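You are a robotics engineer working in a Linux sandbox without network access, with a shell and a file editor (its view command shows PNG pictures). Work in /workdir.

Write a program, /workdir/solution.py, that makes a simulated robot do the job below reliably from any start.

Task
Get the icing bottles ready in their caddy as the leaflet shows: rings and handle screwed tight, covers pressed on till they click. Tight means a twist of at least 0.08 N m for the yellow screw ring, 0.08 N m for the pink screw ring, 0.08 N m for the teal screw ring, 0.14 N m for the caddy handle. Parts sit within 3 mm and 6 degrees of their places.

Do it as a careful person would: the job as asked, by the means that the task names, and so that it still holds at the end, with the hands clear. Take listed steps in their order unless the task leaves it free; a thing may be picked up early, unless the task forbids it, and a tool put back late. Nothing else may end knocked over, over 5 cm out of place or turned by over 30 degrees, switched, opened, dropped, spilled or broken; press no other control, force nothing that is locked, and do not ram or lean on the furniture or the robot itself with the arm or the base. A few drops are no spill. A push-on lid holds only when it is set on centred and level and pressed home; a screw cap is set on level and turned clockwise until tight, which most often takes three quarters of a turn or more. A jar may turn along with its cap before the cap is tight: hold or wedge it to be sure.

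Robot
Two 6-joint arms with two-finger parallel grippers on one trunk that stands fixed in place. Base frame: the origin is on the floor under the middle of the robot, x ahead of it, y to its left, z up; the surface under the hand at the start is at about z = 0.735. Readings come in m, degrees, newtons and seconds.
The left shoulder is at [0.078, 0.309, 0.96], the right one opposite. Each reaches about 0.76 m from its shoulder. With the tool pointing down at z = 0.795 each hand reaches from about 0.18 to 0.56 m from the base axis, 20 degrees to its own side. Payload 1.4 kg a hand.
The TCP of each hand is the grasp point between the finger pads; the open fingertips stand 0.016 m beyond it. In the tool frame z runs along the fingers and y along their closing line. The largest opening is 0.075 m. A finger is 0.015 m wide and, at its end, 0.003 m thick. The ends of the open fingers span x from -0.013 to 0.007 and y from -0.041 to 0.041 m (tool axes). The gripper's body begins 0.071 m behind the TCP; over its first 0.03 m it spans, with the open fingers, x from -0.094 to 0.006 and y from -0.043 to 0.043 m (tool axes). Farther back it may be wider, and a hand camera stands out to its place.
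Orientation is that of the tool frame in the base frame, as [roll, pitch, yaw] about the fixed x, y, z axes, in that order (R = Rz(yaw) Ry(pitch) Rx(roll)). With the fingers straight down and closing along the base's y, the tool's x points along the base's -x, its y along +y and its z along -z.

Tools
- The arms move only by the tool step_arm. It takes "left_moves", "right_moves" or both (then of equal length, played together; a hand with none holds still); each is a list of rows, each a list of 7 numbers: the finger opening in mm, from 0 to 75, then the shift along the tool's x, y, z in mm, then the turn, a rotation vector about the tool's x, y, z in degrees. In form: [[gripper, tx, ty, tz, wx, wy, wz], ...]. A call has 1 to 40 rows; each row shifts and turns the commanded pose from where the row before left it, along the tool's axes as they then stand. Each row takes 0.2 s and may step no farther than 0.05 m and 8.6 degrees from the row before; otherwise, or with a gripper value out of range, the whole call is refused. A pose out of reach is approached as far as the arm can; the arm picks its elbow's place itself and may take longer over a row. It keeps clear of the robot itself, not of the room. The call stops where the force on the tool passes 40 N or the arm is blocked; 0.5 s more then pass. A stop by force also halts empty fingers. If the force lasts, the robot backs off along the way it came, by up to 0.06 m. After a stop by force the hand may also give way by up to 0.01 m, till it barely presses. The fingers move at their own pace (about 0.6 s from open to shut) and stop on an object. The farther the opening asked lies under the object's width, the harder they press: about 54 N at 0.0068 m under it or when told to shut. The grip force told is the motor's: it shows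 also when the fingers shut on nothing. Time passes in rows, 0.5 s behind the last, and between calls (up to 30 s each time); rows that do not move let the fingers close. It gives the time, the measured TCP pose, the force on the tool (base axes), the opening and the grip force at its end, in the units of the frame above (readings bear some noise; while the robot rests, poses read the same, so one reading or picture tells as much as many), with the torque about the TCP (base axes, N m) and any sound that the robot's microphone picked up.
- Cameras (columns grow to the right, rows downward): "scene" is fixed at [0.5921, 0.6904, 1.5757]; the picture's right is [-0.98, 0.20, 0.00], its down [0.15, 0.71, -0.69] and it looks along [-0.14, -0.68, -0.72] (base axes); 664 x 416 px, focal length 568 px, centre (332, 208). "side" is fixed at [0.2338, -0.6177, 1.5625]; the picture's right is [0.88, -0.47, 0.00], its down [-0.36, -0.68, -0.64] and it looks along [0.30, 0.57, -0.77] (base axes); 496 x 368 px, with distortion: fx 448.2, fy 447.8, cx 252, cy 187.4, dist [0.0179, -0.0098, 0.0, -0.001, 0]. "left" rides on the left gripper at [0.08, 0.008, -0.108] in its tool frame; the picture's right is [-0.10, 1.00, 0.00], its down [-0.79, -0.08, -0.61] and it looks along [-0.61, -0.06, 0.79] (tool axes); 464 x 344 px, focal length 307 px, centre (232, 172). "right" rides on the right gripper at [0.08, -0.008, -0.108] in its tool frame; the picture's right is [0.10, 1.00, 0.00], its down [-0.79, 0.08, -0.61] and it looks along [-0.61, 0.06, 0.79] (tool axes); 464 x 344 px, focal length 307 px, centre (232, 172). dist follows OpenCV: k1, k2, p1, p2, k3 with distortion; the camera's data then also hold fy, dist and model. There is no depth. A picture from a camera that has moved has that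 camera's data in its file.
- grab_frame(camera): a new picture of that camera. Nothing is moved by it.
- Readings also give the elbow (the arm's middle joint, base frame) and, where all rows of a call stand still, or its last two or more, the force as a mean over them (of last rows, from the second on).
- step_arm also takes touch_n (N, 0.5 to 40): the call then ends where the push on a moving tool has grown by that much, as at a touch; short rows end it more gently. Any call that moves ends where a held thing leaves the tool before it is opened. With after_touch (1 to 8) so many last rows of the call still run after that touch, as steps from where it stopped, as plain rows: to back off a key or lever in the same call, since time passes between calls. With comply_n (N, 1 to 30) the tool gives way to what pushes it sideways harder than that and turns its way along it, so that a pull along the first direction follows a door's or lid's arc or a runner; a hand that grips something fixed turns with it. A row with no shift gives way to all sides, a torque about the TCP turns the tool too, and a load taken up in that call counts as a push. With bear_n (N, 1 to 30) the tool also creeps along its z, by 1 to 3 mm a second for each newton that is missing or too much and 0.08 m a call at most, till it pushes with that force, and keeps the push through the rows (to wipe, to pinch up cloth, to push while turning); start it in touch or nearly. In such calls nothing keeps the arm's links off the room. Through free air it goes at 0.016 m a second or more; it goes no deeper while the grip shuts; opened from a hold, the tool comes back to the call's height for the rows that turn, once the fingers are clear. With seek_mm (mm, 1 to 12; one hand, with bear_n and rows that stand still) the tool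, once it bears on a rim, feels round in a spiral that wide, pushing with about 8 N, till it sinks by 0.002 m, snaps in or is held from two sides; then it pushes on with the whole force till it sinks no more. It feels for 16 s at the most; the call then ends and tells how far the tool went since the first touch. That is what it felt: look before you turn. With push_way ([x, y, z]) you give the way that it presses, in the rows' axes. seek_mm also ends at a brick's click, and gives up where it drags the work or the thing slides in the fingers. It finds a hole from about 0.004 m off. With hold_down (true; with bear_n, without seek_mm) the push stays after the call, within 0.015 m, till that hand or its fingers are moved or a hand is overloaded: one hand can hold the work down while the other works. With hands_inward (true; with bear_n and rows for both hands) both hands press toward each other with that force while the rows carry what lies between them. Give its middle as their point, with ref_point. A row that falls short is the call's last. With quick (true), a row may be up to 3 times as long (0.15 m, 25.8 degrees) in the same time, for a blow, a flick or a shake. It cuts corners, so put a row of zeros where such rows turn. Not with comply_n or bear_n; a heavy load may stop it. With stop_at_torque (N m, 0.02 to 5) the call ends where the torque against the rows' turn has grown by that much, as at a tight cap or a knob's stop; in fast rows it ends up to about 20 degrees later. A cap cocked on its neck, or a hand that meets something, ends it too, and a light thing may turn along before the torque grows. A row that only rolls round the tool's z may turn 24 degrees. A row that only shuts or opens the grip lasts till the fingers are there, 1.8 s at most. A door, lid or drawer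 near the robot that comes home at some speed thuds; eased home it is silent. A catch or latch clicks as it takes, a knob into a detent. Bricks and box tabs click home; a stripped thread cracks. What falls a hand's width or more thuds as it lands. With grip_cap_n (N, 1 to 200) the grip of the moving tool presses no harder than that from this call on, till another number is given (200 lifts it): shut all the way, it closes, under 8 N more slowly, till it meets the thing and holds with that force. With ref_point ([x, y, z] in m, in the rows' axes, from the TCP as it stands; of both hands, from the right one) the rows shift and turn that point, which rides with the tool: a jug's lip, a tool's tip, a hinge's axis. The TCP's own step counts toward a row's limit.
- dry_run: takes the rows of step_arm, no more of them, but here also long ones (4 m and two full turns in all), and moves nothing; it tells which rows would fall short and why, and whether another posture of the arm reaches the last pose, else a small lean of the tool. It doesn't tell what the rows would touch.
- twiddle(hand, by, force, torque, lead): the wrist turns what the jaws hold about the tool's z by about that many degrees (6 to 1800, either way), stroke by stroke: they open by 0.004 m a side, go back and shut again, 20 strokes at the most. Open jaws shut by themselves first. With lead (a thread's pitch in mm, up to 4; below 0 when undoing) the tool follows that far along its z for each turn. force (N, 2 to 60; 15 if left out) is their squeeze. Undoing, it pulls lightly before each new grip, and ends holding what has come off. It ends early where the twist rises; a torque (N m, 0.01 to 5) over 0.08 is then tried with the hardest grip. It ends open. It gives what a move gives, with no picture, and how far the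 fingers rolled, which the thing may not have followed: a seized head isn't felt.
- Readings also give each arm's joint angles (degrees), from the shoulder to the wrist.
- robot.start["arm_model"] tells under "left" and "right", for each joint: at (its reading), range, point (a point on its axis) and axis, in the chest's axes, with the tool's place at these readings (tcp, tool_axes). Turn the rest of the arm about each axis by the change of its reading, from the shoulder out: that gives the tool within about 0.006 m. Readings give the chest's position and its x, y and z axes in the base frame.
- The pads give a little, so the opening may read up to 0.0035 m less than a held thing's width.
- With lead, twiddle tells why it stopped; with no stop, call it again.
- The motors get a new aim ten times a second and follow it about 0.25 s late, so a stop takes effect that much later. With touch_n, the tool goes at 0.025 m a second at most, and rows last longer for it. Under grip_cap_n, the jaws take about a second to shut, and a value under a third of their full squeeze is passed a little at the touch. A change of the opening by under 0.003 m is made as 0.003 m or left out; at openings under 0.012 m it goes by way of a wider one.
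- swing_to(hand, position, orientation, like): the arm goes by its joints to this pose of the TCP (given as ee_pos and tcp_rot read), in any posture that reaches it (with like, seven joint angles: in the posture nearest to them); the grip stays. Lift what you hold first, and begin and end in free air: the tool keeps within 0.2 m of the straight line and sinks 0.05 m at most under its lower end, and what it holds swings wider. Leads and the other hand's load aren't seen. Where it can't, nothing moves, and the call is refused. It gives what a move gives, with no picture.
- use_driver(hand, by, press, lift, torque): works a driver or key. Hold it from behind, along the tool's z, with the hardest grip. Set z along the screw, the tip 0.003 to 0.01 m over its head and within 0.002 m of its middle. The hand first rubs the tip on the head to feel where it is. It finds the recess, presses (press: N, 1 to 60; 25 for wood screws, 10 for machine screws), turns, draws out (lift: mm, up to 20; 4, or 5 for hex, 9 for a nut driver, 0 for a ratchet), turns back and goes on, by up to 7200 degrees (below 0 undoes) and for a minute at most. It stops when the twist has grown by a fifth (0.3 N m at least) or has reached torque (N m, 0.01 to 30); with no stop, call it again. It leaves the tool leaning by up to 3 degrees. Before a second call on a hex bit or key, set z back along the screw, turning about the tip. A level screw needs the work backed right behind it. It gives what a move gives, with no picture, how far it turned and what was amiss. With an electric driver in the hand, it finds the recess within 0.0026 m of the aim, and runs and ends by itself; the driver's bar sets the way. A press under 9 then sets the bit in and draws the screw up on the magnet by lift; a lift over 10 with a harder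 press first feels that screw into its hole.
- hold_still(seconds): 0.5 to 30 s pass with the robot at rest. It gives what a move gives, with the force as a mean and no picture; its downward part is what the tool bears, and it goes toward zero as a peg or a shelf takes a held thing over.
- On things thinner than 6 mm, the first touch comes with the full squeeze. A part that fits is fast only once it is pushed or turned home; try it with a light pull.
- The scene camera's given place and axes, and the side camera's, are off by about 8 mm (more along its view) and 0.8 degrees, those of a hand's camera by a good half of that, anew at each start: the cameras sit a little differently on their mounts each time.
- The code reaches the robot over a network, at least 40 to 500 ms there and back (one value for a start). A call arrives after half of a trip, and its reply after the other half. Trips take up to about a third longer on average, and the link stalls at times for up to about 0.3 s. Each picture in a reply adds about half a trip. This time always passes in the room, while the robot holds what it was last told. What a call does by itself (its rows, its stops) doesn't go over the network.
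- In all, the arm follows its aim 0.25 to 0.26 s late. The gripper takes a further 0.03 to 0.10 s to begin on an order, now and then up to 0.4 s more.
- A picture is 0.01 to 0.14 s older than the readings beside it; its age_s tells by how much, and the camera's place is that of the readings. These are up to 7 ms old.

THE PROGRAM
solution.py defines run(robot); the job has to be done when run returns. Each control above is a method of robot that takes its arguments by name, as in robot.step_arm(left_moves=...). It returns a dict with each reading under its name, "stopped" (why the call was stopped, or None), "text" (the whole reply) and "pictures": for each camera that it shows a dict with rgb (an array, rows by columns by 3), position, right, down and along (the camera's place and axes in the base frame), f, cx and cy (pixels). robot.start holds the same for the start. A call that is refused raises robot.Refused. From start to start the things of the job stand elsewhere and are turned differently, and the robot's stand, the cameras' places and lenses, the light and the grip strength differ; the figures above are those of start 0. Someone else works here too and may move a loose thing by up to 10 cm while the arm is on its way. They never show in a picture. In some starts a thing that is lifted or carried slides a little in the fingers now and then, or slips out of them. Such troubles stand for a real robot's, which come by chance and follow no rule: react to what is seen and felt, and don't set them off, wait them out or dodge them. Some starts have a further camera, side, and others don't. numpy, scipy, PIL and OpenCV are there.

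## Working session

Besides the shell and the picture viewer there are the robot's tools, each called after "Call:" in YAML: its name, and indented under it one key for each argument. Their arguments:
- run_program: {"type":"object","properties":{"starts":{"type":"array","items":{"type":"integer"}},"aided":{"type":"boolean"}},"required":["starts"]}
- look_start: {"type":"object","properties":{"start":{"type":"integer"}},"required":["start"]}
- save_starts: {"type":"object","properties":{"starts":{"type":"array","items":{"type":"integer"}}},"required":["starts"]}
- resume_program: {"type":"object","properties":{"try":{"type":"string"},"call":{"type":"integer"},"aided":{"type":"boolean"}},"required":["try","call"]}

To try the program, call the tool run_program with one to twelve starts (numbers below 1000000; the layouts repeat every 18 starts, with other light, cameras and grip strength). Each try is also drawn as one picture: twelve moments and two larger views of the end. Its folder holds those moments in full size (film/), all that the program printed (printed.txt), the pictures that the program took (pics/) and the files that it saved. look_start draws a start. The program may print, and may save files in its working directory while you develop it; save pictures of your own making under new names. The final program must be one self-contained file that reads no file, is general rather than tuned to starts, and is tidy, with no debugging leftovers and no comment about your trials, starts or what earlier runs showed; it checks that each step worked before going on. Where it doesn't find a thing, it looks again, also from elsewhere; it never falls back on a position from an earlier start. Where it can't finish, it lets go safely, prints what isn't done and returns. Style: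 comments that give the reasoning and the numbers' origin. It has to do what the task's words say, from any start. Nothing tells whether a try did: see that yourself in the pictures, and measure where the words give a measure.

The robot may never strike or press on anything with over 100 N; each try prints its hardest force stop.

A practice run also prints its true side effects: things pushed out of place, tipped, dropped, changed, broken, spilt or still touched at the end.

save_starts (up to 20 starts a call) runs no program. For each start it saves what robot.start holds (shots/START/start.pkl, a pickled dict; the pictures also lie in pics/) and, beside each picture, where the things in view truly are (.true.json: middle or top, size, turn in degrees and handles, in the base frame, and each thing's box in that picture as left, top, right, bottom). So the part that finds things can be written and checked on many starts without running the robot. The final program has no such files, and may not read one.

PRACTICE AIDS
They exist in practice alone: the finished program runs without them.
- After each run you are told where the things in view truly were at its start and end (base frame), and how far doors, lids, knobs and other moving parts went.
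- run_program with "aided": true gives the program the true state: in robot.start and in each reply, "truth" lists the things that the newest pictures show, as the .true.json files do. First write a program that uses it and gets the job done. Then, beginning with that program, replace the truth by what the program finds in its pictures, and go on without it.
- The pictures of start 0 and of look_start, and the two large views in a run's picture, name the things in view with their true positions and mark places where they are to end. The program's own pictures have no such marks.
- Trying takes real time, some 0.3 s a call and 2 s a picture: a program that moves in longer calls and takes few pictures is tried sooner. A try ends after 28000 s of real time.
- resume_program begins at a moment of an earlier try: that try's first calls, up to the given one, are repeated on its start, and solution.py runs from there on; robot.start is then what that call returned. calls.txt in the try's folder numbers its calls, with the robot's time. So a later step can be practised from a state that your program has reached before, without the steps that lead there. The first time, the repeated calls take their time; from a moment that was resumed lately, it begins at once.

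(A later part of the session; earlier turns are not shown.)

```bash
cd /workdir && cat src/a_geo.py src/b_vis.py
```

```text
import math

import cv2
import numpy as np
from scipy.spatial import ConvexHull
from scipy.spatial.transform import Rotation

MM = 0.001
DEG = math.pi / 180
TABLE_Z = 0.735
UP = np.array([0.0, 0.0, 1.0])
X, Y, Z = 0, 1, 2


# ---------------------------------------------------------------- poses (4x4, also in stacks)

def unit(v):
    return np.asarray(v, float) / np.linalg.norm(v, axis=-1, keepdims=True)


def norm(v):
    return np.linalg.norm(v, axis=-1)


def wrap(angle, period=2 * math.pi):
    return (angle + period / 2) % period - period / 2


def shift(x=0, y=0, z=0):
    T = np.zeros(np.broadcast(x, y, z).shape + (4, 4)) + np.eye(4)
    T[..., X, 3], T[..., Y, 3], T[..., Z, 3] = x, y, z
    return T


def turn(axis, angle):
    T = np.zeros(np.shape(angle) + (4, 4)) + np.eye(4)
    i, j = (axis + 1) % 3, (axis + 2) % 3
    T[..., i, i] = T[..., j, j] = np.cos(angle)
    T[..., j, i] = np.sin(angle)
    T[..., i, j] = -T[..., j, i]
    return T


def nudge(step):
    """The pose for a shift and a rotation vector."""
    T = shift(*step[:3])
    T[:3, :3] = cv2.Rodrigues(np.asarray(step[3:], float))[0]
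    return T


def step_of(T):
    """The shift and the rotation vector of a pose."""
    return np.concatenate([T[..., :3, 3], Rotation.from_matrix(T[..., :3, :3]).as_rotvec()], -1)


def inv(T):
    return np.linalg.inv(T)


def apply(T, points):
    origin = T[..., :3, 3] if np.ndim(points) == 1 else T[..., None, :3, 3]
    return np.asarray(points) @ T[..., :3, :3].swapaxes(-1, -2) + origin


def grid(*axes):
    """Every combination of the given values, as one flat array per axis."""
    return [a.ravel() for a in np.meshgrid(*axes, indexing="ij")]


def bearing(v):
    return np.arctan2(v[..., Y], v[..., X])


TOOL_DOWN = turn(Y, math.pi)


def leaning(heading, lean):
    """The tool with its closing line level and its fingers leaning from straight down toward heading."""
    return turn(Z, heading) @ turn(Y, -np.asarray(lean)) @ TOOL_DOWN


# ---------------------------------------------------------------- the arms' kinematics

# Link sizes and joint ranges as robot.start["arm_model"] gives them.
UPPER, FORE, FORE_BEND = 0.264, math.hypot(0.245, 0.06), math.atan2(0.06, 0.245)
LOW = np.radians([-148, -88, 2, -88, 2, -118])
HIGH = np.radians([173, 118, 175, 88, 178, 118])
TURRET, SHOULDER, ELBOW, PITCH, SWING, ROLL = range(6)


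class Chain:
    """An arm's six joints. side is 1 for the right arm and -1 for the left."""

    def __init__(self, side):
        self.side, self.base, self.zero = side, shift(0.06, -0.3 * side, 0.96), np.zeros(6)
        self.tcp = np.array([-0.044, 0, -0.1663])

    def links(self, q):
        """The frames after each joint, and last the tool's."""
        s, q = self.side, q + self.zero
        frames = [self.base @ turn(Z, s * q[..., 0])]
        for link in (shift(0.02) @ turn(Y, q[..., 1]),
                     shift(0, 0, UPPER) @ turn(Y, q[..., 2] - math.pi / 2),
                     shift(0.245, 0, 0.06) @ turn(Y, q[..., 3] - math.pi / 2),
                     shift(0, 0, -0.074) @ turn(X, -s * (q[..., 4] - math.pi / 2)),
                     turn(Z, -s * q[..., 5]),
                     shift(*self.tcp) @ TOOL_DOWN):
            frames.append(frames[-1] @ link)
        return frames

    def fk(self, q):
        return self.links(q)[-1]

    def ik(self, T):
        """Joint angles for a tool pose, elbow up; NaN where it is out of reach."""
        T = inv(self.base) @ T
        w = apply(T, self.tcp)
        azimuth = bearing(w)
        M = turn(Z, -azimuth) @ T @ TOOL_DOWN
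        pitch = np.arctan2(M[..., 0, 2], M[..., 2, 2])
        swing = -np.arcsin(np.clip(M[..., 1, 2], -1, 1))
        roll = np.arctan2(M[..., 1, 0], M[..., 1, 1])
        out, up = norm(w[..., :2]) - 0.02 + 0.074 * np.sin(pitch), w[..., Z] + 0.074 * np.cos(pitch)
        c = (out ** 2 + up ** 2 - UPPER ** 2 - FORE ** 2) / (2 * UPPER * FORE)
        bend = np.arccos(np.where(np.abs(c) <= 1, c, np.nan))
        shoulder = np.arctan2(out, up) - np.arctan2(FORE * np.sin(bend), UPPER + FORE * np.cos(bend))
        elbow, s = bend + FORE_BEND, self.side
        q = [s * azimuth, shoulder, elbow, math.pi + pitch - shoulder - elbow, math.pi / 2 - s * swing, -s * roll]
        return np.stack(q, -1) - self.zero

    def twists(self, q):
        """Motion of the tool per radian of each joint: rows 0-2 the shift at the origin, rows 3-5 the turn."""
        frames, s = self.links(q), self.side
        axes = np.array([k * f[:3, i] for f, i, k in zip(frames, (Z, Y, Y, Y, X, Z), (s, 1, 1, 1, -s, -s))])
        return np.vstack([np.cross([f[:3, 3] for f in frames[:6]], axes).T, axes.T])

    def jacobian(self, q, point):
        """Shift of a point that rides on the tool (rows 0-2) and turn (rows 3-5), per radian of each joint."""
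        twists = self.twists(q)
        return np.vstack([twists[:3] + np.cross(twists[3:].T, point).T, twists[3:]])


def joint_room(q):
    """How far the nearest joint is from its limit, or the elbow from straight (rad); below 0 if out of reach."""
    room = np.minimum(np.minimum(q - LOW, HIGH - q).min(-1), (q[..., ELBOW] - FORE_BEND - 8 * DEG) / 2)
    return np.nan_to_num(room, nan=-1.0)


# ---------------------------------------------------------------- shapes, frames and fitting them to pictures

class Piece:
    """A bit of a part (corners in mm): a convex solid, a flat rim that faces one way, or an open line.

    look tells what lies inside its outline: "any", "dark" (darker than outside), a colour, or None if it only hides.
    """

    def __init__(self, corners, look, facing=None, line=False):
        self.corners, self.look, self.facing, self.line = np.asarray(corners, float) * MM, look, facing, line
        self.middle = self.corners.mean(0)
        self.radius = norm(self.corners - self.middle).max()
        solid = facing is None and not line
        self.planes = np.unique(ConvexHull(self.corners).equations.round(5), axis=0) if solid else None


def lathe(profile, n=32, at=(0, 0)):
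    angles = np.arange(n) * 2 * math.pi / n
    return [(at[0] + r * math.cos(a), at[1] + r * math.sin(a), z) for r, z in profile for a in angles]


def octagons(profile, at=(0, 0)):
    return [(at[0] + sx * a, at[1] + sy * b, z) for half, cut, z in profile for sx in (-1, 1) for sy in (-1, 1)
            for a, b in ((half, half - cut), (half - cut, half))]


def twists_of(T):
    R = T[:3, :3]
    return np.block([[R, np.cross(T[:3, 3], R.T).T], [np.zeros((3, 3)), R]])


class Frame:
    """A pose relative to a parent, and how far it may be off."""

    def __init__(self, local, parent=None, shape=(), mm=0, deg=0):
        self.local, self.parent, self.shape = local, parent, shape
        self.expect(mm, deg)

    def expect(self, mm=0, deg=0):
        """Let fits move the frame by about so much, along and about its own axes, from where it is now."""
        self.prior = self.local
        self.sigma = np.r_[np.broadcast_to(mm, 3) * MM, np.broadcast_to(deg, 3) * DEG]

    @property
    def T(self):
        return self.local if self.parent is None else self.parent.T @ self.local

    def unknowns(self):
        """What can move this frame, each with the motion (shift at the origin, turn) that its six numbers give."""
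        return (self.parent.unknowns() if self.parent else []) + ([(self, twists_of(self.T))] if self.sigma.any() else [])

    def offset(self):
        return step_of(inv(self.prior) @ self.local)

    def correct(self, step):
        self.local = self.local @ nudge(step)


class Rider:
    """A frame as it rode on its parent at one moment; all riders of a frame share its relative pose."""

    def __init__(self, frame, parent):
        self.frame, self.parent, self.shape = frame, parent, frame.shape

    @property
    def T(self):
        return self.parent.T @ self.frame.local

    def unknowns(self):
        return self.parent.unknowns() + ([(self.frame, twists_of(self.T))] if self.frame.sigma.any() else [])


class TrueChain(Chain):
    """An arm as it truly stands: each joint is some degrees off its reading, by an amount that fits can find.

    Pictures of known places show the tool's position to be read rightly in one posture, with the hand pointing down
    ahead of the shoulder, whatever these amounts are. So they come with a shift of the whole arm that cancels them there.
    """

    def __init__(self, side):
        super().__init__(side)
        self.plain, self.sigma = Chain(side), np.zeros(6)
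        self.tcp = self.tcp + (0, 0, 2.7 * MM)
        self.stand = self.base @ nudge([MM, 0.4 * MM * side, -1.6 * MM, -0.22 * DEG * side, -0.73 * DEG, 0])
        self.gauge = shift(0.393, -0.291 * side, 0.97) @ TOOL_DOWN
        self.gauge_q = self.plain.ik(self.gauge)
        self.correct(np.zeros(6))

    def offset(self):
        return self.zero

    def correct(self, step):
        self.zero = self.zero + step
        error = self.plain.fk(self.gauge_q + self.zero)[:3, 3] - self.gauge[:3, 3]
        self.base = shift(*-error) @ self.stand
        self.base_shift = -self.plain.jacobian(self.gauge_q, self.gauge[:3, 3]) * np.repeat([1, 0], 3)[:, None]


class Posture:
    """The tool's pose at given joint angles; it can be a frame's parent."""

    def __init__(self, chain, q):
        self.chain, self.q, self.zero = chain, q, None

    @property
    def T(self):
        if self.zero is not self.chain.zero:
            self.zero, self.tool = self.chain.zero, self.chain.fk(self.q)
        return self.tool

    def unknowns(self):
        return [(self.chain, self.chain.twists(self.q) + self.chain.base_shift)] if self.chain.sigma.any() else []


# Colours are told by a = ln(red/green), b = ln(green/blue), by how red a wood is (a - 0.71 b) and by ln(brightness), once
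# the picture is balanced so that the table reads TABLE_COLOUR. The ranges enclose pixels sampled from each material.
TABLE_COLOUR = np.array([200.0, 165.0, 115.0])
ANY = (-9, 9)
COLOURS = {
    "table": ((0.06, 0.3), (0.235, 0.5), (-0.15, -0.005), (4.6, 9)),
    "brown": ((0.15, 0.45), (0.16, 0.5), (0, 0.2), (3.4, 5.35)),
    "yellow": ((-0.05, 0.32), (0.6, 9), ANY, (4, 9)),
    "pink": ((0.28, 9), (-0.2, 0.19), (0.2, 9), (4.3, 9)),
    "teal": ((-9, -0.25), (-0.02, 0.4), ANY, (3.6, 9)),
    "blue": ((-9, -0.12), (-0.6, -0.06), ANY, (3.4, 9)),
    "white": ((-0.08, 0.11), (-0.08, 0.19), ANY, (4.75, 9)),
    "grey": ((-0.1, 0.2), (-0.12, 0.255), ANY, (4.1, 9)),
}


def ramp(value, low, high):
    return np.clip((value - low) / (high - low), 0, 1)


def tones(rgb):
    red, green, blue = np.moveaxis(np.log(rgb + 8), -1, 0)
    return red - green, green - blue, red - 1.71 * green + 0.71 * blue, np.maximum(np.maximum(red, green), blue)


def likeness(tone, look):
    like = 1.0
    for value, (low, high), soft in zip(tone, COLOURS[look], (0.03, 0.03, 0.02, 0.12)):
        like = like * ramp(np.minimum(value - low, high - value), -soft, soft)
    return like


def white_balance(pictures):
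    """The gains that give the table, the commonest bright orange in the pictures, its known hue."""
    rgb = np.vstack([pic.rgb[::4, ::4].reshape(-1, 3) for pic in pictures]).astype(np.float32)
    a, b, _, bright = tones(rgb)
    wood = (np.abs(a - 0.18) < 0.13) & (np.abs(b - 0.35) < 0.14) & (bright > 5.05) & (rgb.max(1) < 250)
    gain = TABLE_COLOUR / np.median(rgb[wood], 0) if wood.sum() > 500 else np.ones(3)
    return gain / gain.mean()


class Picture:
    def __init__(self, data, frame, hiders=(), gain=(1, 1, 1)):
        self.frame, self.hiders, self.gain, self.maps = frame, list(hiders), np.float32(gain), {}
        self.f = data["f"]
        self.centre = np.array([data["cx"], data["cy"]]) - 0.5
        self.rgb = cv2.GaussianBlur(np.asarray(data["rgb"], np.uint8), (0, 0), 0.6)
        self.size = np.array(self.rgb.shape[1::-1])

    def map(self, look):
        """For each pixel, 0 to 255: how much it is of a colour, an "edge", or a dark "spot"."""
        if look not in self.maps:
            rgb = self.rgb * self.gain
            shade = np.log(rgb.mean(2) + 25)
            if look == "edge":
                like = ramp(np.hypot(*np.gradient(cv2.GaussianBlur(shade, (0, 0), 1.0))), 0.015, 0.09)
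            elif look == "spot":
                like = ramp(cv2.morphologyEx(shade, cv2.MORPH_BLACKHAT, np.ones((11, 11))), 0.12, 0.36)
            else:
                like = likeness(tones(cv2.GaussianBlur(rgb, (0, 0), 0.6)), look)
            self.maps[look] = (255 * like).astype(np.uint8)
        return self.maps[look]

    @property
    def eye(self):
        return self.frame.T[:3, 3]

    def project(self, points):
        Q = apply(inv(self.frame.T), points)
        return Q[..., :2] / np.maximum(Q[..., 2:], MM) * self.f + self.centre, Q[..., 2]

    def ray(self, uv):
        xy = (np.asarray(uv, float) - self.centre) / self.f
        return np.concatenate([xy, np.ones(xy.shape[:-1] + (1,))], -1) @ self.frame.T[:3, :3].T

    def on_level(self, uv, z):
        way = self.ray(uv)
        return self.eye + way * ((z - self.eye[Z]) / way[..., Z:])

    def sample(self, uv):
        return pick(self.rgb, uv) * self.gain


def pick(image, uv):
    blocks = np.array_split(uv.astype(np.float32), len(uv) // 30000 + 1)
    return np.vstack([cv2.remap(image, block, None, cv2.INTER_LINEAR, borderMode=cv2.BORDER_REPLICATE) for block in blocks]).astype(np.float32)


def hidden_by(piece, eye, points, grow):
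    """Which of the sight lines from the eye to the points (in the piece's frame) pass through the piece."""
    length = norm(points - eye)
    way = (points - eye) / length[:, None]
    along = np.clip(way @ (piece.middle - eye), 0, length)
    near = norm(eye + way * along[:, None] - piece.middle) < piece.radius + grow
    hidden = np.zeros(len(points), bool)
    if near.any():
        normals = piece.planes[:, :3]
        slope = way[near] @ normals.T
        cut = (grow - normals @ eye - piece.planes[:, 3]) / np.where(np.abs(slope) < 1e-9, 1e-9, slope)
        enter = np.where(slope < 0, cut, 0).max(1).clip(0)
        leave = np.where(slope >= 0, cut, np.inf).min(1)
        hidden[near] = enter < np.minimum(leave, length[near] - MM - 3 * max(grow, 0))
    return hidden


def in_sight(pic, points, others):
    """Which points lie in the picture with none of the other bodies before them."""
    uv, depth = pic.project(points)
    keep = (depth > 0.01) & (uv > 3).all(1) & (uv < pic.size - 4).all(1)
    camera = pic.eye
    for other in others:
        into = inv(other.T)
        eye = apply(into, camera)
        for piece in other.shape:
            if piece.planes is not None and keep.any():
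                keep[keep] = ~hidden_by(piece, eye, apply(into, points[keep]), 1.2 * MM)
    return keep


def outline(pic, body, others=(), spacing=2.0):
    """Visible outline points of a body in its own frame, their outward normals in the picture, their piece numbers."""
    T = body.T
    eye = apply(inv(T), pic.eye)
    P, N, K = [np.zeros((0, 3))], [np.zeros((0, 2))], [np.zeros(0, int)]
    for k, piece in enumerate(body.shape):
        if piece.look is None or piece.facing is not None and unit(eye - piece.middle) @ piece.facing < 0.15:
            continue
        uv, depth = pic.project(apply(T, piece.corners))
        if depth.min() < 0.01 or (uv.max(0) < 0).any() or (uv.min(0) > pic.size).any():
            continue
        if piece.line:
            a = np.arange(len(uv) - 1)
            b = a + 1
        else:
            a = cv2.convexHull(uv.astype(np.float32), returnPoints=False).ravel()
            b = np.roll(a, -1)
        edge = uv[b] - uv[a]
        length = norm(edge) + 1e-9
        run = np.r_[0, np.cumsum(length)]
        s = np.arange(spacing / 2, run[-1], max(spacing, run[-1] / 160))
        i = np.searchsorted(run, s) - 1
        t = ((s - run[i]) / length[i])[:, None]
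        t = t * depth[a[i], None] / (t * depth[a[i], None] + (1 - t) * depth[b[i], None])
        points = piece.corners[a[i]] * (1 - t) + piece.corners[b[i]] * t
        seen = np.ones(len(s), bool)
        # A rim lies in its body's surface, so it is tested a little above that.
        probe = points if piece.facing is None else points + piece.facing * 1.5 * MM
        for own in body.shape:
            if own is not piece and own.planes is not None and not piece.line:
                seen &= ~hidden_by(own, eye, probe, -0.1 * MM)
        P.append(points[seen])
        N.append((np.column_stack([edge[i, 1], -edge[i, 0]]) / length[i, None])[seen])
        K.append(np.full(seen.sum(), k))
    P, N, K = np.vstack(P), np.vstack(N), np.concatenate(K)
    keep = in_sight(pic, apply(T, P), [other for other in list(others) + pic.hiders if other is not body])
    return P[keep], N[keep], K[keep]


def edges_near(pic, body, uv, N, K, reach):
    """Along each outline normal, in half pixels: where the picture has edges, and how much each is like the part's."""
    s = np.arange(-reach - 2.5, reach + 2.6, 0.5)
    line = uv[:, None] + N[:, None] * s[None, :, None]
    across = np.column_stack([N[:, 1], -N[:, 0]])[:, None]
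    colour = sum(pic.sample(line + across * k) for k in (-1, 0, 1)) / 3
    change = (colour[:, 2:] - colour[:, :-2])[:, 4:-4]
    slope = norm(change)
    contrast = slope / (colour.mean(2)[:, 5:-5] + 40)
    # Wood grain and noise stay under a contrast of about 0.07.
    weight = contrast ** 2 / (contrast ** 2 + 0.07 ** 2) * (0.7 + 0.5 * np.minimum(contrast, 0.6))
    looks = np.array([piece.look for piece in body.shape])[K]
    for look in set(looks):
        rows = looks == look
        if look == "dark":
            weight[rows] *= change[rows].sum(2) > 0
        elif look != "any":
            like = likeness(tones(colour[rows]), look)
            weight[rows] *= 0.1 + 0.9 * np.clip(like[:, :-10] - 0.8 * like[:, 10:], 0, 1)
    before, here, after = slope[:, :-2], slope[:, 1:-1], slope[:, 2:]
    fraction = np.clip(0.5 * (before - after) / np.minimum(before - 2 * here + after, -1e-9), -1, 1)
    return s[6:-6] + 0.5 * fraction, ((here >= before) & (here > after)) * weight[:, 1:-1]


def fit(pairs, others=(), reaches=(10, 6, 3, 2)):
    """Move all uncertain frames until each (picture, body) outline lies on the picture's edges.

    Edges are looked for within each reach (pixels) in turn. Returns for each pair how well each point is borne out, 0 to 1.
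    """
    index = {}
    for pic, body in pairs:
        for unknown, _ in pic.frame.unknowns() + body.unknowns():
            index.setdefault(unknown, 6 * len(index))
    sigma = np.concatenate([np.zeros(0)] + [unknown.sigma for unknown in index])
    support = [np.zeros(0)] * len(pairs)
    for reach in reaches:
        seen = []
        for i, (pic, body) in enumerate(pairs):
            P, N, K = outline(pic, body, others)
            support[i] = np.zeros(0)
            if len(P) >= 3:
                uv = pic.project(apply(body.T, P))[0]
                seen.append((i, P, N, uv) + edges_near(pic, body, uv, N, K, reach + 1))
        for width in np.maximum(reach * np.array([0.6, 0.4, 0.3]), 0.6):
            H, pulls = np.eye(len(sigma)), np.zeros(len(sigma))
            for i, P, N, first_uv, at, score in seen:
                pic, body = pairs[i]
                points = apply(body.T, P)
                uv, depth = pic.project(points)
                miss = at - ((uv - first_uv) * N).sum(1)[:, None]
                like = score / (1 + (miss / width) ** 2) ** 2
                best = np.arange(len(like)), like.argmax(1)
                support[i] = like[best]
                rate = np.column_stack([N, -(N * (uv - pic.centre)).sum(1) / pic.f]) * (pic.f / depth)[:, None]
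                rate = rate @ pic.frame.T[:3, :3].T
                rate = np.hstack([rate, np.cross(points, rate)])
                moves = np.zeros((6, len(sigma)))
                for sign, frame in ((1, body), (-1, pic.frame)):
                    for unknown, twists in frame.unknowns():
                        moves[:, index[unknown]:index[unknown] + 6] += sign * twists
                moves *= sigma
                # Neighbouring points share their errors, so four of them count as one.
                weight = support[i] / (4 * max(0.6, width / 2) ** 2)
                H += moves.T @ (rate.T @ (rate * weight[:, None])) @ moves
                pulls += moves.T @ (rate.T @ (weight * miss[best]))
            if index:
                off = np.concatenate([unknown.offset() for unknown in index]) / np.where(sigma > 0, sigma, np.inf)
                step = np.linalg.solve(H, pulls - off) * sigma
                for unknown, k in index.items():
                    unknown.correct(step[k:k + 6])
    return support
```

```bash
cd /workdir && cat src/c_arm.py src/d_room.py
```

```text
# ---------------------------------------------------------------- the hand

FULL_OPENING = 75 * MM
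# A finger's outline as (x, thickness, z) in the tool's axes, mm, measured in the hand cameras' pictures.
FINGER_EDGE = [(-56.2, 2.7, -40), (-39.4, 1.55, -22), (-18, 0.1, 1.9), (-4.85, 0, 15.9), (6, 0, 16), (6, 2.8, 16),
               (6.1, 7.55, -11), (6.3, 23.25, -49)]
FINGER_TIP = [(x, t, z) for xs, thick, z in (((-5, 6), 2.8, 16), ((-29.5, 6), 7.6, -11)) for x in xs for t in (0, thick)]
FINGER_ROOT = FINGER_TIP[4:] + [(6.3, 23.5, -49), (-66, 2, -49)] + [(x, t, -72) for x in (-94, 6.3) for t in (0, 23.5)]
PALM = Piece([(x, y, z) for x in (-94, 7) for y in (-48, 48) for z in (-61, -100)], None)


def hand_shape(opening):
    shape = [PALM]
    for s in (1, -1):
        edge, tip, root = ((np.array(points) + (0, opening / MM / 2, 0)) * (1, s, 1)
                           for points in (FINGER_EDGE[::s], FINGER_TIP, FINGER_ROOT))
        shape += [Piece(edge, "dark", line=True), Piece(tip, None), Piece(root, None)]
    return shape


def camera_mount(side):
    along = unit([-0.6093, 0.0595 * side, 0.7907])
    right = unit(np.cross(along, UP))
    T = shift(0.08, -0.008 * side, -0.108)
    T[:3, :3] = np.column_stack([right, np.cross(along, right), along])
    return T


# For keeping clear of things the hand is a set of balls (x, y, z, radius). A finger is filled row by row:
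# (z, x of its back edge, thickness). The palm, wrist and camera are drawn a few mm larger than they are.
FINGER_BALLS = MM * np.array([
    (x, thick / 2, z, thick / 2)
    for z, back, thick in ((14.6, -5, 2.8), (9, -11.5, 4), (2, -18, 5.2), (-5, -24, 6.4), (-12, -30, 8), (-22, -39, 12),
                           (-35, -51, 17.5), (-49, -68, 23))
    for x in np.linspace(6 - thick / 2, back + thick / 2, math.ceil((6 - back - thick) / max(8.2, 1.2 * thick)) + 1)])
BODY_BALLS = MM * np.array(
    [(x, y, -81, 23) for x in (-74, -44, -14) for y in (-28, 0, 28)]
    + [(x, y, z, 12) for x in (-84, -4) for y in (-38, 38) for z in (-71, -90)]
    + [(-44, 0, z, 36) for z in (-120, -155, -190)]
    + [(x, 0, -120, 14) for x in (10, 35, 60)] + [(87, y, -117, 14) for y in (-7, 7)])


def finger_balls(opening):
    return np.vstack([(FINGER_BALLS + (0, opening / 2, 0, 0)) * (1, s, 1, 1) for s in (1, -1)])


def carried(T, balls):
    points = apply(T, balls[:, :3])
    return np.concatenate([points, np.broadcast_to(balls[:, 3:], points.shape[:-1] + (1,))], -1)


def arm_balls(chain, q):
    """Balls that cover the arm from the elbow to the palm."""
    frames = chain.links(q)
    forearm = np.array([(x, 0, 0.06, 0.045) for x in (0.02, 0.08, 0.135, 0.19, 0.245)])
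    wrist = np.array([(0, 0, -0.04, 0.04), (0, 0, -0.074, 0.04)])
    return np.concatenate([carried(frames[2], forearm), carried(frames[3], wrist), carried(frames[6], BODY_BALLS)], -2)


# ---------------------------------------------------------------- moving one arm

# Friction lets each joint rest anywhere within a band about its command; a moving joint trails at the band's edge.
BAND = np.radians([0.4, 1.5, 1.05, 1.45, 1.3, 1.0])
BAND_MIDDLE = np.radians([0, -0.35, 0, -0.3, 0, 0])
# Behind the motor, whose angle is read, each link has some play and sags under its weight (rad per N m).
PLAY = np.radians([0.185, 0.08, 0.015, 0.04, 0.135, 0.08])
SAG = np.radians([0, 0.066, 0.083, 0.344, 0.14, 0])
LINK_WEIGHTS = ((1, 13.7, (0, 0, 0.13)), (2, 9.8, (0.12, 0, 0.05)), (3, 4.4, (0, 0, -0.05)), (4, 3.9, (0, 0, -0.01)),
                (5, 5.9, (-0.005, 0, -0.08)))
STIFFNESS = np.array([80.0, 80, 80, 10, 10, 10])
ROW_SHIFT, ROW_TURN = 45 * MM, 8.2 * DEG


def sag(chain, q):
    frames, twists = chain.links(q), chain.twists(q)
    torque = np.zeros(6)
    for k, weight, centre in LINK_WEIGHTS:
        torque[:k + 1] += (twists.T @ np.r_[-UP, np.cross(apply(frames[k], centre), -UP)])[:k + 1] * weight
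    return SAG * torque


def paced(hand, path, speed=1.0):
    """One posture a row along a path, starting gently and ending slowly so that no joint coasts past its aim."""
    steps = step_of(inv(fk(hand, path[:-1])) @ fk(hand, path[1:]))
    rows = np.max([norm(steps[:, :3]) / ROW_SHIFT, norm(steps[:, 3:]) / ROW_TURN, np.abs(np.diff(path, axis=0)).max(1) / (10 * DEG)], 0)
    run = np.r_[0, np.cumsum(rows + 1e-9)]
    for n in range(1, 400):
        k = np.arange(n)
        strides = np.minimum(0.9 * speed, np.minimum(0.3 * 2.0 ** np.minimum(k, 9), 0.08 * 2.3 ** np.minimum(k[::-1], 9)))
        if strides.sum() >= run[-1]:
            break
    at = np.cumsum(strides) / strides.sum() * run[-1]
    return np.column_stack([np.interp(at, run, joint) for joint in path.T])


class Arm:
    """One arm, steered by its joints. q is always the true posture as well as it is known, not the reading."""

    def __init__(self, robot, hand):
        self.robot, self.hand = robot, hand
        self.errors = JointErrors(hand)
        self.mount = camera_mount(hand)
        self.gain = np.ones(3)
        self.lag = np.array([BAND_MIDDLE - BAND, BAND_MIDDLE + BAND])
        self.way, self.play = np.zeros(6), np.zeros(6)
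        self.opening = FULL_OPENING
        self.fix = np.eye(4)
        self.load = None
        self.take_in(robot.start)
        self.command = self.read

    def take_in(self, reply, turning_points=None):
        """Note a reply's readings. turning_points: the reading and the play where each joint last reversed."""
        self.reply, self.width = reply, reply[self.hand + "_width"]
        T = shift(*reply[self.hand + "_ee_pos"])
        T[:3, :3] = Rotation.from_euler("xyz", reply[self.hand + "_tcp_rot"], degrees=True).as_matrix()
        self.read = ik(self.hand, T)
        if turning_points is not None:
            self.play = np.clip(turning_points[1] - (self.read - turning_points[0]), -PLAY, PLAY)
        self.posture = Posture(self.errors, self.read + self.play + sag(self.hand, self.read))
        self.tool = Frame(self.fix, self.posture, hand_shape(self.width), mm=1.0, deg=0.15)
        if self.load:
            self.load.parent = self.tool

    @property
    def q(self):
        return self.posture.q + self.errors.value

    @property
    def T(self):
        return self.tool.T

    def joints_for(self, T):
        return ik(self.hand, T @ inv(self.tool.local))

    def send(self, commands, **options):
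        """Turn commanded postures into step_arm rows."""
        rows, here = [], fk(self.hand, self.command)
        for goal in fk(self.hand, np.array(commands)):
            step = step_of(inv(here) @ goal)
            for left in range(max(1, math.ceil(max(norm(step[:3]) / 0.049, norm(step[3:]) / (8.5 * DEG)))), 0, -1):
                step = step_of(inv(here) @ goal) / left
                rows.append([self.opening / MM] + (step[:3] / MM).tolist() + (step[3:] / DEG).tolist())
                here = here @ nudge(step)
        self.command = commands[-1]
        for first in range(0, len(rows), 40):
            reply = self.robot.step_arm(**{self.hand + "_moves": rows[first:first + 40]}, **options)
            if reply["stopped"] or "out of reach" in reply["text"]:
                self.command = None
                break
        return reply

    def drive(self, postures, push=None, learn=False, rest=2, **options):
        """Go through true postures, one a row, each joint commanded ahead by its lag. push: joint torques to bear."""
        self.fix = self.tool.local
        yielding = np.zeros(6) if push is None else push / STIFFNESS
        q, read, play, way = self.q, self.read, self.play, self.way
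        turning_points, asked, commands = np.array([read, play]), np.zeros(6, bool), []
        for goal in postures:
            # Reversing a joint costs more error than a twentieth of a degree gains.
            asked = (goal - q) * np.where(way == 0, np.sign(goal - q), way) > 0
            asked |= np.abs(goal - q) > 0.05 * DEG
            new_way = np.where(asked, np.sign(goal - q), way)
            turning_points = np.where(new_way != way, [read, play], turning_points)
            way, q, play = new_way, np.where(asked, goal, q), np.where(asked, -PLAY * new_way, play)
            read = q - self.errors.value - sag(self.hand, q) - play
            lag = np.where(way > 0, self.lag[1], np.where(way < 0, self.lag[0], BAND_MIDDLE))
            commands.append(np.clip(read + lag + yielding, LOW + DEG, HIGH - DEG))
        self.way = way
        reply = self.send(commands + commands[-1:] * rest, **options)
        self.take_in(reply, turning_points)
        if self.command is None:
            self.command = self.read + lag
        elif learn:
            short = np.where(asked, np.clip(read - self.read, -0.6 * DEG, 0.6 * DEG), 0)
            self.lag += short * np.where(np.array([way < 0, way > 0]), 1, 0)
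        return reply

    def swing(self, q):
        """Go to a posture in free air by an absolute command, after which the commanded pose is known exactly."""
        T = fk(self.hand, q)
        orientation = Rotation.from_matrix(T[:3, :3]).as_euler("xyz", degrees=True)
        reply = self.robot.swing_to(hand=self.hand, position=T[:3, 3].tolist(), orientation=orientation.tolist(),
                                    like=np.degrees(np.insert(q, 2, 0)).tolist())
        self.command, self.way = q, np.sign(q - self.read)
        self.take_in(reply, (self.read, self.play))

    def line(self, T):
        """The postures on the straight way to a tool pose."""
        step = step_of(inv(self.T) @ T)
        n = math.ceil(max(norm(step[:3]) / (10 * MM), norm(step[3:]) / (3 * DEG), 1))
        return self.joints_for(np.array([self.T @ nudge(step * k / n) for k in range(n + 1)]))

    def set_fingers(self, opening, **options):
        self.fix, self.opening = self.tool.local, opening
        self.take_in(self.send([self.command] * 3, **options), (self.read, self.play))

    def snap(self):
        data = self.robot.grab_frame(camera=self.hand)["pictures"][self.hand]
        return Picture(data, Frame(self.mount, self.tool), [self.tool], self.gain)


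# ---------------------------------------------------------------- keeping clear of things

FAR = 0.05


def gap_to_posts(balls, posts):
    """The least gap, up to FAR, between each set of balls and the posts.

    A post is a prism on the table over a line with a margin round it: (x0, y0, x1, y1, margin, z of its top).
    """
    x, y, z, radius = balls.reshape(-1, 4).T
    gap = np.full(len(x), FAR)
    for x0, y0, x1, y1, margin, top in posts:
        ex, ey = x1 - x0, y1 - y0
        span = margin + radius + FAR
        near = np.nonzero((z - radius < top + FAR) & (np.abs(x - x0 - ex / 2) < span + abs(ex) / 2)
                          & (np.abs(y - y0 - ey / 2) < span + abs(ey) / 2))[0]
        dx, dy, above = x[near] - x0, y[near] - y0, z[near] - top
        t = np.clip((dx * ex + dy * ey) / (ex * ex + ey * ey + 1e-12), 0, 1)
        beside = np.hypot(dx - t * ex, dy - t * ey) - margin
        distance = np.where((beside > 0) & (above > 0), np.hypot(beside, above), np.maximum(beside, above))
        gap[near] = np.minimum(gap[near], distance - radius[near])
    return gap.reshape(balls.shape[:-1]).min(-1)


def height(balls):
    return (balls[..., Z] - balls[..., 3]).min(-1) - TABLE_Z


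# The robot's own stand: the slab that carries the arms, and the post behind its middle.
STAND = [(0.07, -0.36, 0.07, 0.36, 0.1, 0.89), (0, -0.05, 0, 0.05, 0.1, 2.0)]


def clearance(hand, q, opening, posts, load=None):
    """For each posture the least gap between the arm, with its load, and the posts or the table.

    The fingertips may come close to the table: that only counts if they are within 1.5 mm of it.
    """
    T = fk(hand, q)
    bulk, fingers = arm_balls(hand, q), carried(T, finger_balls(opening))
    if load is not None:
        bulk = np.concatenate([bulk, carried(T, load)], -2)
    gap = np.minimum(gap_to_posts(np.concatenate([bulk, fingers], -2), list(posts) + STAND), height(bulk) + 4 * MM)
    return np.where(height(fingers) < 1.5 * MM, -FAR, gap)


def gap_between(balls, fixed):
    gap = np.full(balls.shape[:-2], np.inf)
    for ball in fixed:
        gap = np.minimum(gap, (norm(balls[..., :3] - ball[:3]) - balls[..., 3]).min(-1) - ball[3])
    return gap


def between(a, b):
    return np.linspace(a, b, math.ceil(np.abs(b - a).max() / (2 * DEG)) + 2)


def raised(hand, q, level):
    """The postures that lift the tool straight up to a level, drawn in toward the shoulder where reach runs out."""
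    T, path = fk(hand, q), [q]
    need = min(joint_room(q), 4 * DEG) - DEG
    inward = unit((BASE[hand] - T[:3, 3]) * (1, 1, 0)) * np.arange(0, 0.03, 0.002)[:, None]
    count = math.ceil((level - T[Z, 3]) / 0.01)
    for rise in [(level - T[Z, 3]) / max(count, 1)] * count:
        options = shift(inward[:, X], inward[:, Y], rise) @ T
        postures = ik(hand, options)
        good = np.nonzero(joint_room(postures) >= need)[0]
        if not len(good):
            break
        T = options[good[0]]
        path.append(postures[good[0]])
```

```bash
cd /workdir && cat src/e_parts.py src/f_find.py src/spy.py src/exp3.py
```

```text
# ---------------------------------------------------------------- the parts

# Sizes (mm) come from outlines fitted to close pictures. Each part's z runs along its axis, from the face it sits on.
# The leaflet's view from above gives the pockets' colours, with the brush's hole toward -y.
POCKETS = {"pink": (0, 52), "yellow": (-45.03, -26), "teal": (45.03, -26)}
BRUSH_HOLE = (0, -68)
CADDY_TOP = 27.4


def shape_of(kind, colour):
    if kind == "caddy":
        return ([Piece(lathe([(94, 0), (94, CADDY_TOP)], 72), "brown"),
                 Piece(lathe([(6.4, CADDY_TOP - 0.3)], 20, BRUSH_HOLE), "dark", UP),
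                 Piece(lathe([(3.7, CADDY_TOP), (3.7, 39.4), (2, 42)], 12), "any")]
                + [Piece(octagons([(22.8, 3.3, CADDY_TOP - 0.3)], at), "any", UP) for at in POCKETS.values()])
    if kind == "bottle":
        return [Piece(octagons([(21, 4.5, 0), (22, 4.5, 1), (22, 4.5, 73), (15, 3, 82)]), colour),
                Piece(lathe([(11.7, 81), (11.7, 93.5)], 24), "white"), Piece(lathe([(7.35, 92.5), (6.5, 102)], 20), "any")]
    if kind == "nozzle":
        return [Piece(lathe([(10.85, 0), (10.85, 0.8)], 24), "any"), Piece(lathe([(9.1, 0.3), (8.9, 13.8), (2.3, 34)], 24), "any")]
    if kind == "ring":
        return [Piece(lathe([(16.2, 0), (16.2, 15.5), (15.6, 16)], 28), colour), Piece(lathe([(9.45, 16)], 20), "any", UP),
                Piece(lathe([(13, 0)], 20), "any", -UP)]
    if kind == "cover":
        return [Piece(lathe([(12.15, 0), (12.15, 13.6), (8.6, 29.4), (6.5, 31)], 24), "white"), Piece(lathe([(10, 0)], 20), "dark", -UP)]
    if kind == "handle":
        return [Piece(lathe([(7.9, 0), (7.9, 15.8), (5.87, 18.5)], 16), "any"), Piece(lathe([(5.87, 5), (5.87, 150)], 16), "any"),
                Piece(lathe([(10.3, 136.6), (14.6, 141.4), (14.6, 156), (8.8, 163)], 20), "brown")]
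    return [Piece(lathe([(5.55, 0), (5.55, 66.7)], 16), "blue"), Piece(lathe([(5.35, 66), (5.35, 85.9)], 16), "any"),
            Piece(lathe([(4.4, 85), (5.3, 94), (1.6, 107)], 16), "any")]


def lying(height, tilt):
    return shift(0, 0, height * MM) @ turn(Y, tilt * DEG)


# The ways each kind can rest on the table, the usual one first, with the turn about the vertical after which it looks the same.
STANDING = np.eye(4)
RESTS = {
    "caddy": [(STANDING, 360)],
    "bottle": [(STANDING, 90), (lying(22, 90), 360)],
    "nozzle": [(STANDING, 0), (lying(10.7, 98.5), 360)],
    "ring": [(STANDING, 0), (lying(16, 180), 0), (lying(16.2, 90), 360)],
    "cover": [(lying(12.06, 97), 360), (STANDING, 0)],
    "handle": [(lying(7.9, 87.3), 360)],
    "brush": [(shift(0, 0, 5 * MM), 0), (lying(5.5, 90), 360)],
}


def marks_of(kind, colour):
    """Points on a part and what a picture shows there. The first group's patch of colour is what betrays the part."""
    marks = {
        "caddy": [("brown", lathe([(88, CADDY_TOP), (88, 4)], 10)), ("edge", lathe([(6.4, CADDY_TOP)], 6, BRUSH_HOLE)),
                  ("edge", [(x + a, y + b, CADDY_TOP) for x, y in POCKETS.values() for s in (-22.8, 22.8) for t in (-14, 0, 14)
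                            for a, b in ((s, t), (t, s))])],
        "bottle": [(colour, octagons([(19.5, 4, 3), (19.5, 4, 70)])), ("white", lathe([(9, 90)], 4))],
        "nozzle": [("grey", lathe([(10, 0.8)], 10)), ("spot", [(0, 0, 33.5)])],
        "ring": [(colour, lathe([(14, 2), (14, 14)], 8))],
        "cover": [("white", lathe([(9.8, 4), (9.8, 13), (6, 28)], 6))],
        "handle": [("brown", lathe([(11.5, 143), (11.5, 157)], 6)), ("grey", lathe([(3, z) for z in range(4, 135, 16)], 2))],
        "brush": [("blue", lathe([(3, 36), (3, 50), (3, 63)], 4)), ("grey", lathe([(2, 75), (2, 95)], 3))],
    }[kind]
    return [(look, np.array(points, float) * MM) for look, points in marks]


class Part(Frame):
    """One thing of the job. Its parent is a spot on the table, the tool that holds it or the part it sits on."""

    def __init__(self, kind, colour=None):
        super().__init__(np.eye(4), None, shape_of(kind, colour))
        self.kind, self.colour, self.marks = kind, colour, marks_of(kind, colour)
        self.name = f"{colour} {kind}" if colour else kind
        self.corners = np.vstack([piece.corners for piece in self.shape])
        self.length, self.width = self.corners[:, Z].max(), 2 * norm(self.corners[:, :2]).max()

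    @property
    def middle(self):
        return apply(self.T, UP * self.length / 2)

    @property
    def post(self):
        """The room it takes, as a post for gap_to_posts."""
        foot, head = apply(self.T, np.array([(0, 0, 0), (0, 0, self.length)]))
        inset = (head - foot) * min(0.5, self.width / self.length / 4)
        return (*(foot + inset)[:2], *(head - inset)[:2], self.width / 2, apply(self.T, self.corners)[:, Z].max())

    def lay(self, spot, rest, mm=4.0):
        """Let it rest at a spot on the table, where fits may slide it and, unless it is round, turn it."""
        self.rest = rest
        self.local, period = RESTS[self.kind][rest]
        self.parent = Frame(spot, mm=(mm, mm, 0.3), deg=(0, 0, 2 * mm * (period > 0)))
        # The brush's stand hides its lowest 31 mm.
        self.shape = shape_of(self.kind, self.colour) + [Piece(lathe([(18, -5), (18, 31)], 8), None)] * (self.kind == "brush" and rest == 0)
        self.expect()
        return self
# ---------------------------------------------------------------- finding parts in pictures

WORK_AREA = np.array([(0.12, -0.62), (0.86, 0.62)])


def shows(pic, look, uv):
    return pick(pic.map(look), uv) / 255 * ((uv > 0) & (uv < pic.size - 1)).all(-1)


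def marks_seen(pic, part, poses):
    """For each of many poses, 0 to 1: how well the picture bears out the part's marks."""
    return np.mean([shows(pic, look, pic.project(apply(poses, points))[0]).mean(1) for look, points in part.marks], 0)


def patches(pic, part, rest):
    """Places on the table where a patch in the picture has the colour and about the size of the part."""
    look, points = part.marks[0]
    points = apply(RESTS[part.kind][rest][0], points)
    size = norm(points[:, None] - points).max()
    mask = cv2.morphologyEx((pic.map(look) > 128).astype(np.uint8), cv2.MORPH_CLOSE, np.ones((3, 3)))
    _, _, stats, centres = cv2.connectedComponentsWithStats(mask)
    places = pic.on_level(centres, TABLE_Z + points[:, Z].mean())
    depth = pic.project(places)[1]
    span = stats[:, 2:4].max(1) * depth / pic.f / size
    good = ((stats[:, 4] >= 5) & (depth < 0.65) & (span > 0.35) & (span < 2.2)
            & (places[:, :2] > WORK_AREA[0]).all(1) & (places[:, :2] < WORK_AREA[1]).all(1))
    return places[good][in_sight(pic, places[good], pic.hiders)]


def guesses(pictures, part, rest, place):
    """The few spots near a place where the part's marks fit best, each turned in a clearly different way."""
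    local, period = RESTS[part.kind][rest]
    points = apply(local, part.marks[0][1])
    centre = points.mean(0)
    far = max(norm((apply(local, marks) - centre)[:, :2]).max() for _, marks in part.marks)
    steps = np.linspace(-1, 1, 11) * (0.006 + 0.15 * norm(points - centre).max())
    x, y, yaw = grid(place[X] + steps, place[Y] + steps, np.arange(0, period * DEG + 1e-6, min(15 * DEG, 0.005 / far)))
    spots = shift(x, y, TABLE_Z) @ turn(Z, yaw) @ shift(*-centre[:2])
    score = np.mean([marks_seen(pic, part, spots @ local) for pic in pictures], 0)
    enough, period = max(0.35, score.max() - 0.12), max(period, 1) * DEG
    for _ in range(4):
        best = score.argmax()
        if score[best] >= enough:
            yield spots[best]
        score = score * (np.abs(wrap(yaw - yaw[best], period)) > period / 9)


def proof(pic, part, support, others):
    """0 to 1: how well a picture agrees with the part's outline and colours, and shows the table round it."""
    P, N, _ = outline(pic, part, others)
    if len(P) < 16:
        return 0.0
    uv, depth = pic.project(apply(part.T, P))
    beyond = uv + N * np.maximum(4, 4 * MM * pic.f / depth)[:, None]
    bare = in_sight(pic, pic.on_level(beyond, TABLE_Z), [part] + list(others) + pic.hiders)
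    ground = shows(pic, "table", beyond[None])[0] + (part.kind == "brush") * shows(pic, "brown", beyond[None])[0]
    around = (ground[bare].sum() + 1) / (bare.sum() + 2)
    return (support.mean() * marks_seen(pic, part, part.T[None])[0]) ** 0.5 * around


def candidates(pictures, kind, colour, others, rests=(0,)):
    """Every distinct thing in the pictures that might be such a part, as (proof, part), the best first."""
    found, probe = [], Part(kind, colour)
    for rest in rests:
        seen = [(pic, place) for pic in pictures for place in patches(pic, probe, rest)
                if not any(covers(other, place) for other in others)]
        seen.sort(key=lambda entry: norm(entry[0].eye - entry[1]))
        while seen:
            same = [norm(place - seen[0][1]) < 0.012 + 0.1 * probe.width for _, place in seen]
            group = [entry for entry, near in zip(seen, same) if near][:3]
            seen = [entry for entry, near in zip(seen, same) if not near]
            for spot in guesses([pic for pic, _ in group], probe, rest, np.mean([place for _, place in group], 0)):
                part = Part(kind, colour).lay(spot, rest)
                fit([(pic, part) for pic, _ in group], others, (6, 3))
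                views = [pic for pic in pictures if in_sight(pic, apply(part.T, part.marks[0][1]), pic.hiders).mean() > 0.5]
                pairs = [(pic, part) for pic in sorted(views, key=lambda pic: norm(pic.eye - part.middle))[:4]]
                proofs = [proof(pic, part, support, others) for (pic, _), support in zip(pairs, fit(pairs, others, (3,)))]
                found.append((np.mean(sorted(proofs)[-2:] or 0), part))
    distinct = []
    for score, part in sorted(found, key=lambda entry: -entry[0]):
        if all(norm(part.middle - old.middle) > 0.018 for _, old in distinct):
            distinct.append((score, part))
    return distinct


def covers(part, place):
    """Whether a place lies within the part's footprint."""
    post = part.post
    return gap_to_posts(np.array([[place[X], place[Y], TABLE_Z, 0]]), [post]) < 0
import pickle as _pk, traceback as _tb, time as _time, os as _os
class Spy:
    """development only: logs every call"""
    def __init__(s,robot):
        s._r=robot; s.start=robot.start; s.Refused=robot.Refused; s._f=open('log.pkl','wb'); s.n=0; s._put('start',{},robot.start)
    def _put(s,name,k,r):
        r=dict(r); r['cpu']=_time.process_time(); r['n']=s.n
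        if 'pictures' in r: r['pictures']={c:{a:b for a,b in d.items() if a!='rgb'} for c,d in r['pictures'].items()}
        _pk.dump((name,k,r),s._f); s._f.flush()
    def note(s,tag,data=None): _pk.dump(('note',tag,data),s._f)
    def __getattr__(s,name):
        f=getattr(s._r,name)
        def call(**k):
            try: r=f(**k)
            except s.Refused as e:
                _pk.dump(('refused',name,(k,str(e))),s._f); raise
            s.n+=1; s._put(name,k,r); return r
        return call
def likeness(c,look): return np.ones(c.shape[:-1])
HOME={h:ik(h,shift(0.27,-0.42*SIDE[h],1.02)@leaning(-SIDE[h]*0.5,0)) for h in BASE}
def views(hand,target,posts,opening,row,dists,other):
    az,ze,d=grid(np.arange(0,360,15)*DEG,np.arange(-10,86,8)*DEG,dists)
    M=camera_mount(hand); ray=M[:3,:3]@unit([0,(row-172)/307,1]); off=math.atan2(-ray[0],ray[2])
    R=leaning(az,ze-off); T=R.copy(); T[:,:3,3]=target-apply(R,ray)*d[:,None]-apply(R,M[:3,3])
    q=ik(hand,T); ok=joint_room(q)>5*DEG
    q,az,ze,d,T=q[ok],az[ok],ze[ok],d[ok],T[ok]
    ok=(clearance(hand,q,opening,posts)>0.045)&(gap_between(arm_balls(hand,q),other)>0.08)
    return q[ok],az[ok],ze[ok],d[ok],T[ok]
def travel(a,goal,posts,need=0.04):
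    top=max(a.T[2,3],fk(a.hand,goal)[2,3])
    for level in [0]+list(top+np.arange(0,0.25,0.04)):
        up,down=raised(a.hand,a.q,level),raised(a.hand,goal,level)
        mid=between(up[-1],down[-1])
        if clearance(a.hand,mid,a.opening,posts).min()>=need: break
    else: print('no route'); return False
    rows=np.vstack([paced(a.hand,leg) for leg in (up,mid,down[::-1]) if len(leg)>1])
    a.drive(rows); a.robot.note('travel',(a.hand,goal,a.command,a.read,a.way,a.q))
    return True
def main(robot):
    tr=robot.start['truth']; rng=np.random.default_rng(int(abs(robot.start['left_ee_pos'][0])*1e4))
    A={h:Arm(robot,h) for h in BASE}
    for h,a in A.items():
        a.set_fingers(0.075); robot.note('first',(h,a.command,a.read))
        a.swing(HOME[h]); robot.note('swing',(h,a.command,a.read,a.reply['text']))
    cad=[np.array(t['centre']) for t in tr if t['name']=='bottle caddy'][0]
    blind=[(0.5,-1,0.5,1,0.4,0.88),(0.95,-1,0.95,1,0.25,1.1),(0.2,-0.68,0.6,-0.68,0.2,0.94)]
    for h,a in A.items():
        o=A['left' if h=='right' else 'right']; other=arm_balls(o.hand,o.q); s=-SIDE[h]
        robot.note('snap',('mount',h)); a.snap()
        a.set_fingers(0.0)
        ys=(0.36,0.1) if h=='left' else (-0.38,-0.13)
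        for x,y in [(0.3,ys[0]),(0.47,ys[0]),(0.66,ys[0]),(0.66,ys[1]),(0.47,ys[1]),(0.3,ys[1])]:
            q,az,ze,d,T=views(h,np.array([x,y,TABLE_Z]),blind,0,125,np.arange(0.26,0.56,0.02),other)
            if not len(q): print('no view',h,x,y); continue
            cost=d/np.cos(ze)**0.7+0.02*np.abs(q-a.q).max(1)
            k=cost.argmin(); travel(a,q[k],blind); robot.note('snap',('survey',h,a.posture.q,a.width)); a.snap()
        q,az,ze,d,T=views(h,cad,blind,0,100,np.arange(0.24,0.45,0.03),other)
        chosen=[]
        for i in range(7):
            cost=d*3-(np.min([np.abs(q-c).sum(1) for c in chosen],0) if chosen else -ze*2)*0.7+np.maximum(ze-55*DEG,0)*4
            chosen.append(q[cost.argmin()])
        while chosen:
            c=chosen.pop(int(np.argmin([np.abs(c-a.q).max() for c in chosen])))
            travel(a,c,blind); robot.note('snap',('caddy',h,a.posture.q,a.width)); a.snap()
        # servo trials
        for i in range(7):
            for _ in range(1000):
                p=np.array([rng.uniform(0.3,0.62),s*rng.uniform(-0.05,0.35),0.935]); rad=bearing(p-BASE[h])
                T=shift(*p)@leaning(rad+rng.uniform(-0.8,0.8),rng.uniform(0,60)*DEG); q=ik(h,T); q2=ik(h,shift(0,0,0.05)@T)
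                if min(joint_room(q),joint_room(q2))>5*DEG and clearance(h,q,0,blind)>0.03: break
            travel(a,q2,blind)
            for dz in (30,20,13,8,4,2,0):
                G=shift(*(rng.normal(size=2)*MM*(1 if 4<=dz<=20 else 0)),dz*MM)@T
                if 4<=dz<=20: T=shift(0,0,-dz*MM)@G
                r0,lag0=a.read,a.lag.copy(); a.drive(paced(h,a.line(G)),learn=True)
                robot.note('servo',(h,a.joints_for(G),a.command,a.read,a.way,a.q,r0,lag0,G[:3,3]-a.T[:3,3],dz))
            a.set_fingers(0.0); robot.note('creep',(h,a.read))
        # press trial at the freest spot
        posts=[(*t['centre'][:2],*t['centre'][:2],0.085 if 'handle' in t['name'] or 'brush' in t['name'] else t['size'][0]*0.7,t['foot_top_z'][1]) for t in tr]+blind[1:]
        bx=[t['centre'] for t in tr if 'brush' in t['name']][0]
        for lean in (10,40):
            x,y,hd=grid(np.arange(bx[0]-0.08,bx[0]+0.28,0.02),np.arange(bx[1]-0.62,bx[1]+0.04,0.02),[-0.5,0,0.5])
            T=shift(x,y,TABLE_Z+0.025)@leaning(bearing(np.column_stack([x,y])-BASE[h][:2])+hd,lean*DEG); q=ik(h,T); ok=(joint_room(q)>8*DEG)&(s*y>-0.05); T,q=T[ok],q[ok]
            if not len(q): continue
            wide=[(*p[:4],p[4]+0.03,p[5]+0.02) for p in posts]
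            c=gap_to_posts(np.concatenate([arm_balls(h,q),carried(T,finger_balls(0))],-2),wide); k=c.argmax()
            if c[k]<0.005: print('no spot',h,lean,c[k]); continue
            T=T[k]
            if not travel(a,ik(h,shift(0,0,0.05)@T),wide,0.02): continue
            for dz in range(30,-60,-6):
                G=shift(0,0,dz*MM)@T; a.drive(paced(h,a.line(G)),learn=dz>=24)
                robot.note('down',(h,dz,a.command,a.read,a.way,a.T[:3,3],a.reply[h+'_contact_force'],a.reply[h+'_wrist_torque']))
                if a.T[2,3]-G[2,3]>0.007: break
            q0=a.joints_for(shift(0,0,-0.003)@a.T); p0=a.T[:3,3]
            for F in (0,4,8,12,16,20,25,12,0):
                a.drive([q0],push=joint_torques(h,q0,p0,-UP*F))
                robot.note('press',(h,F,a.command,a.read,a.way,a.T[:3,3],a.reply[h+'_contact_force'],a.reply[h+'_wrist_torque'],a.reply['stopped']))
                if abs(a.reply[h+'_contact_force'][2])>28 or a.reply['stopped']: break
            a.drive(paced(h,a.line(shift(0,0,0.06)@T)))
        travel(a,HOME[h],wide,0.02)
def run(robot):
    try: main(Spy(robot))
    except Exception: _tb.print_exc()
```

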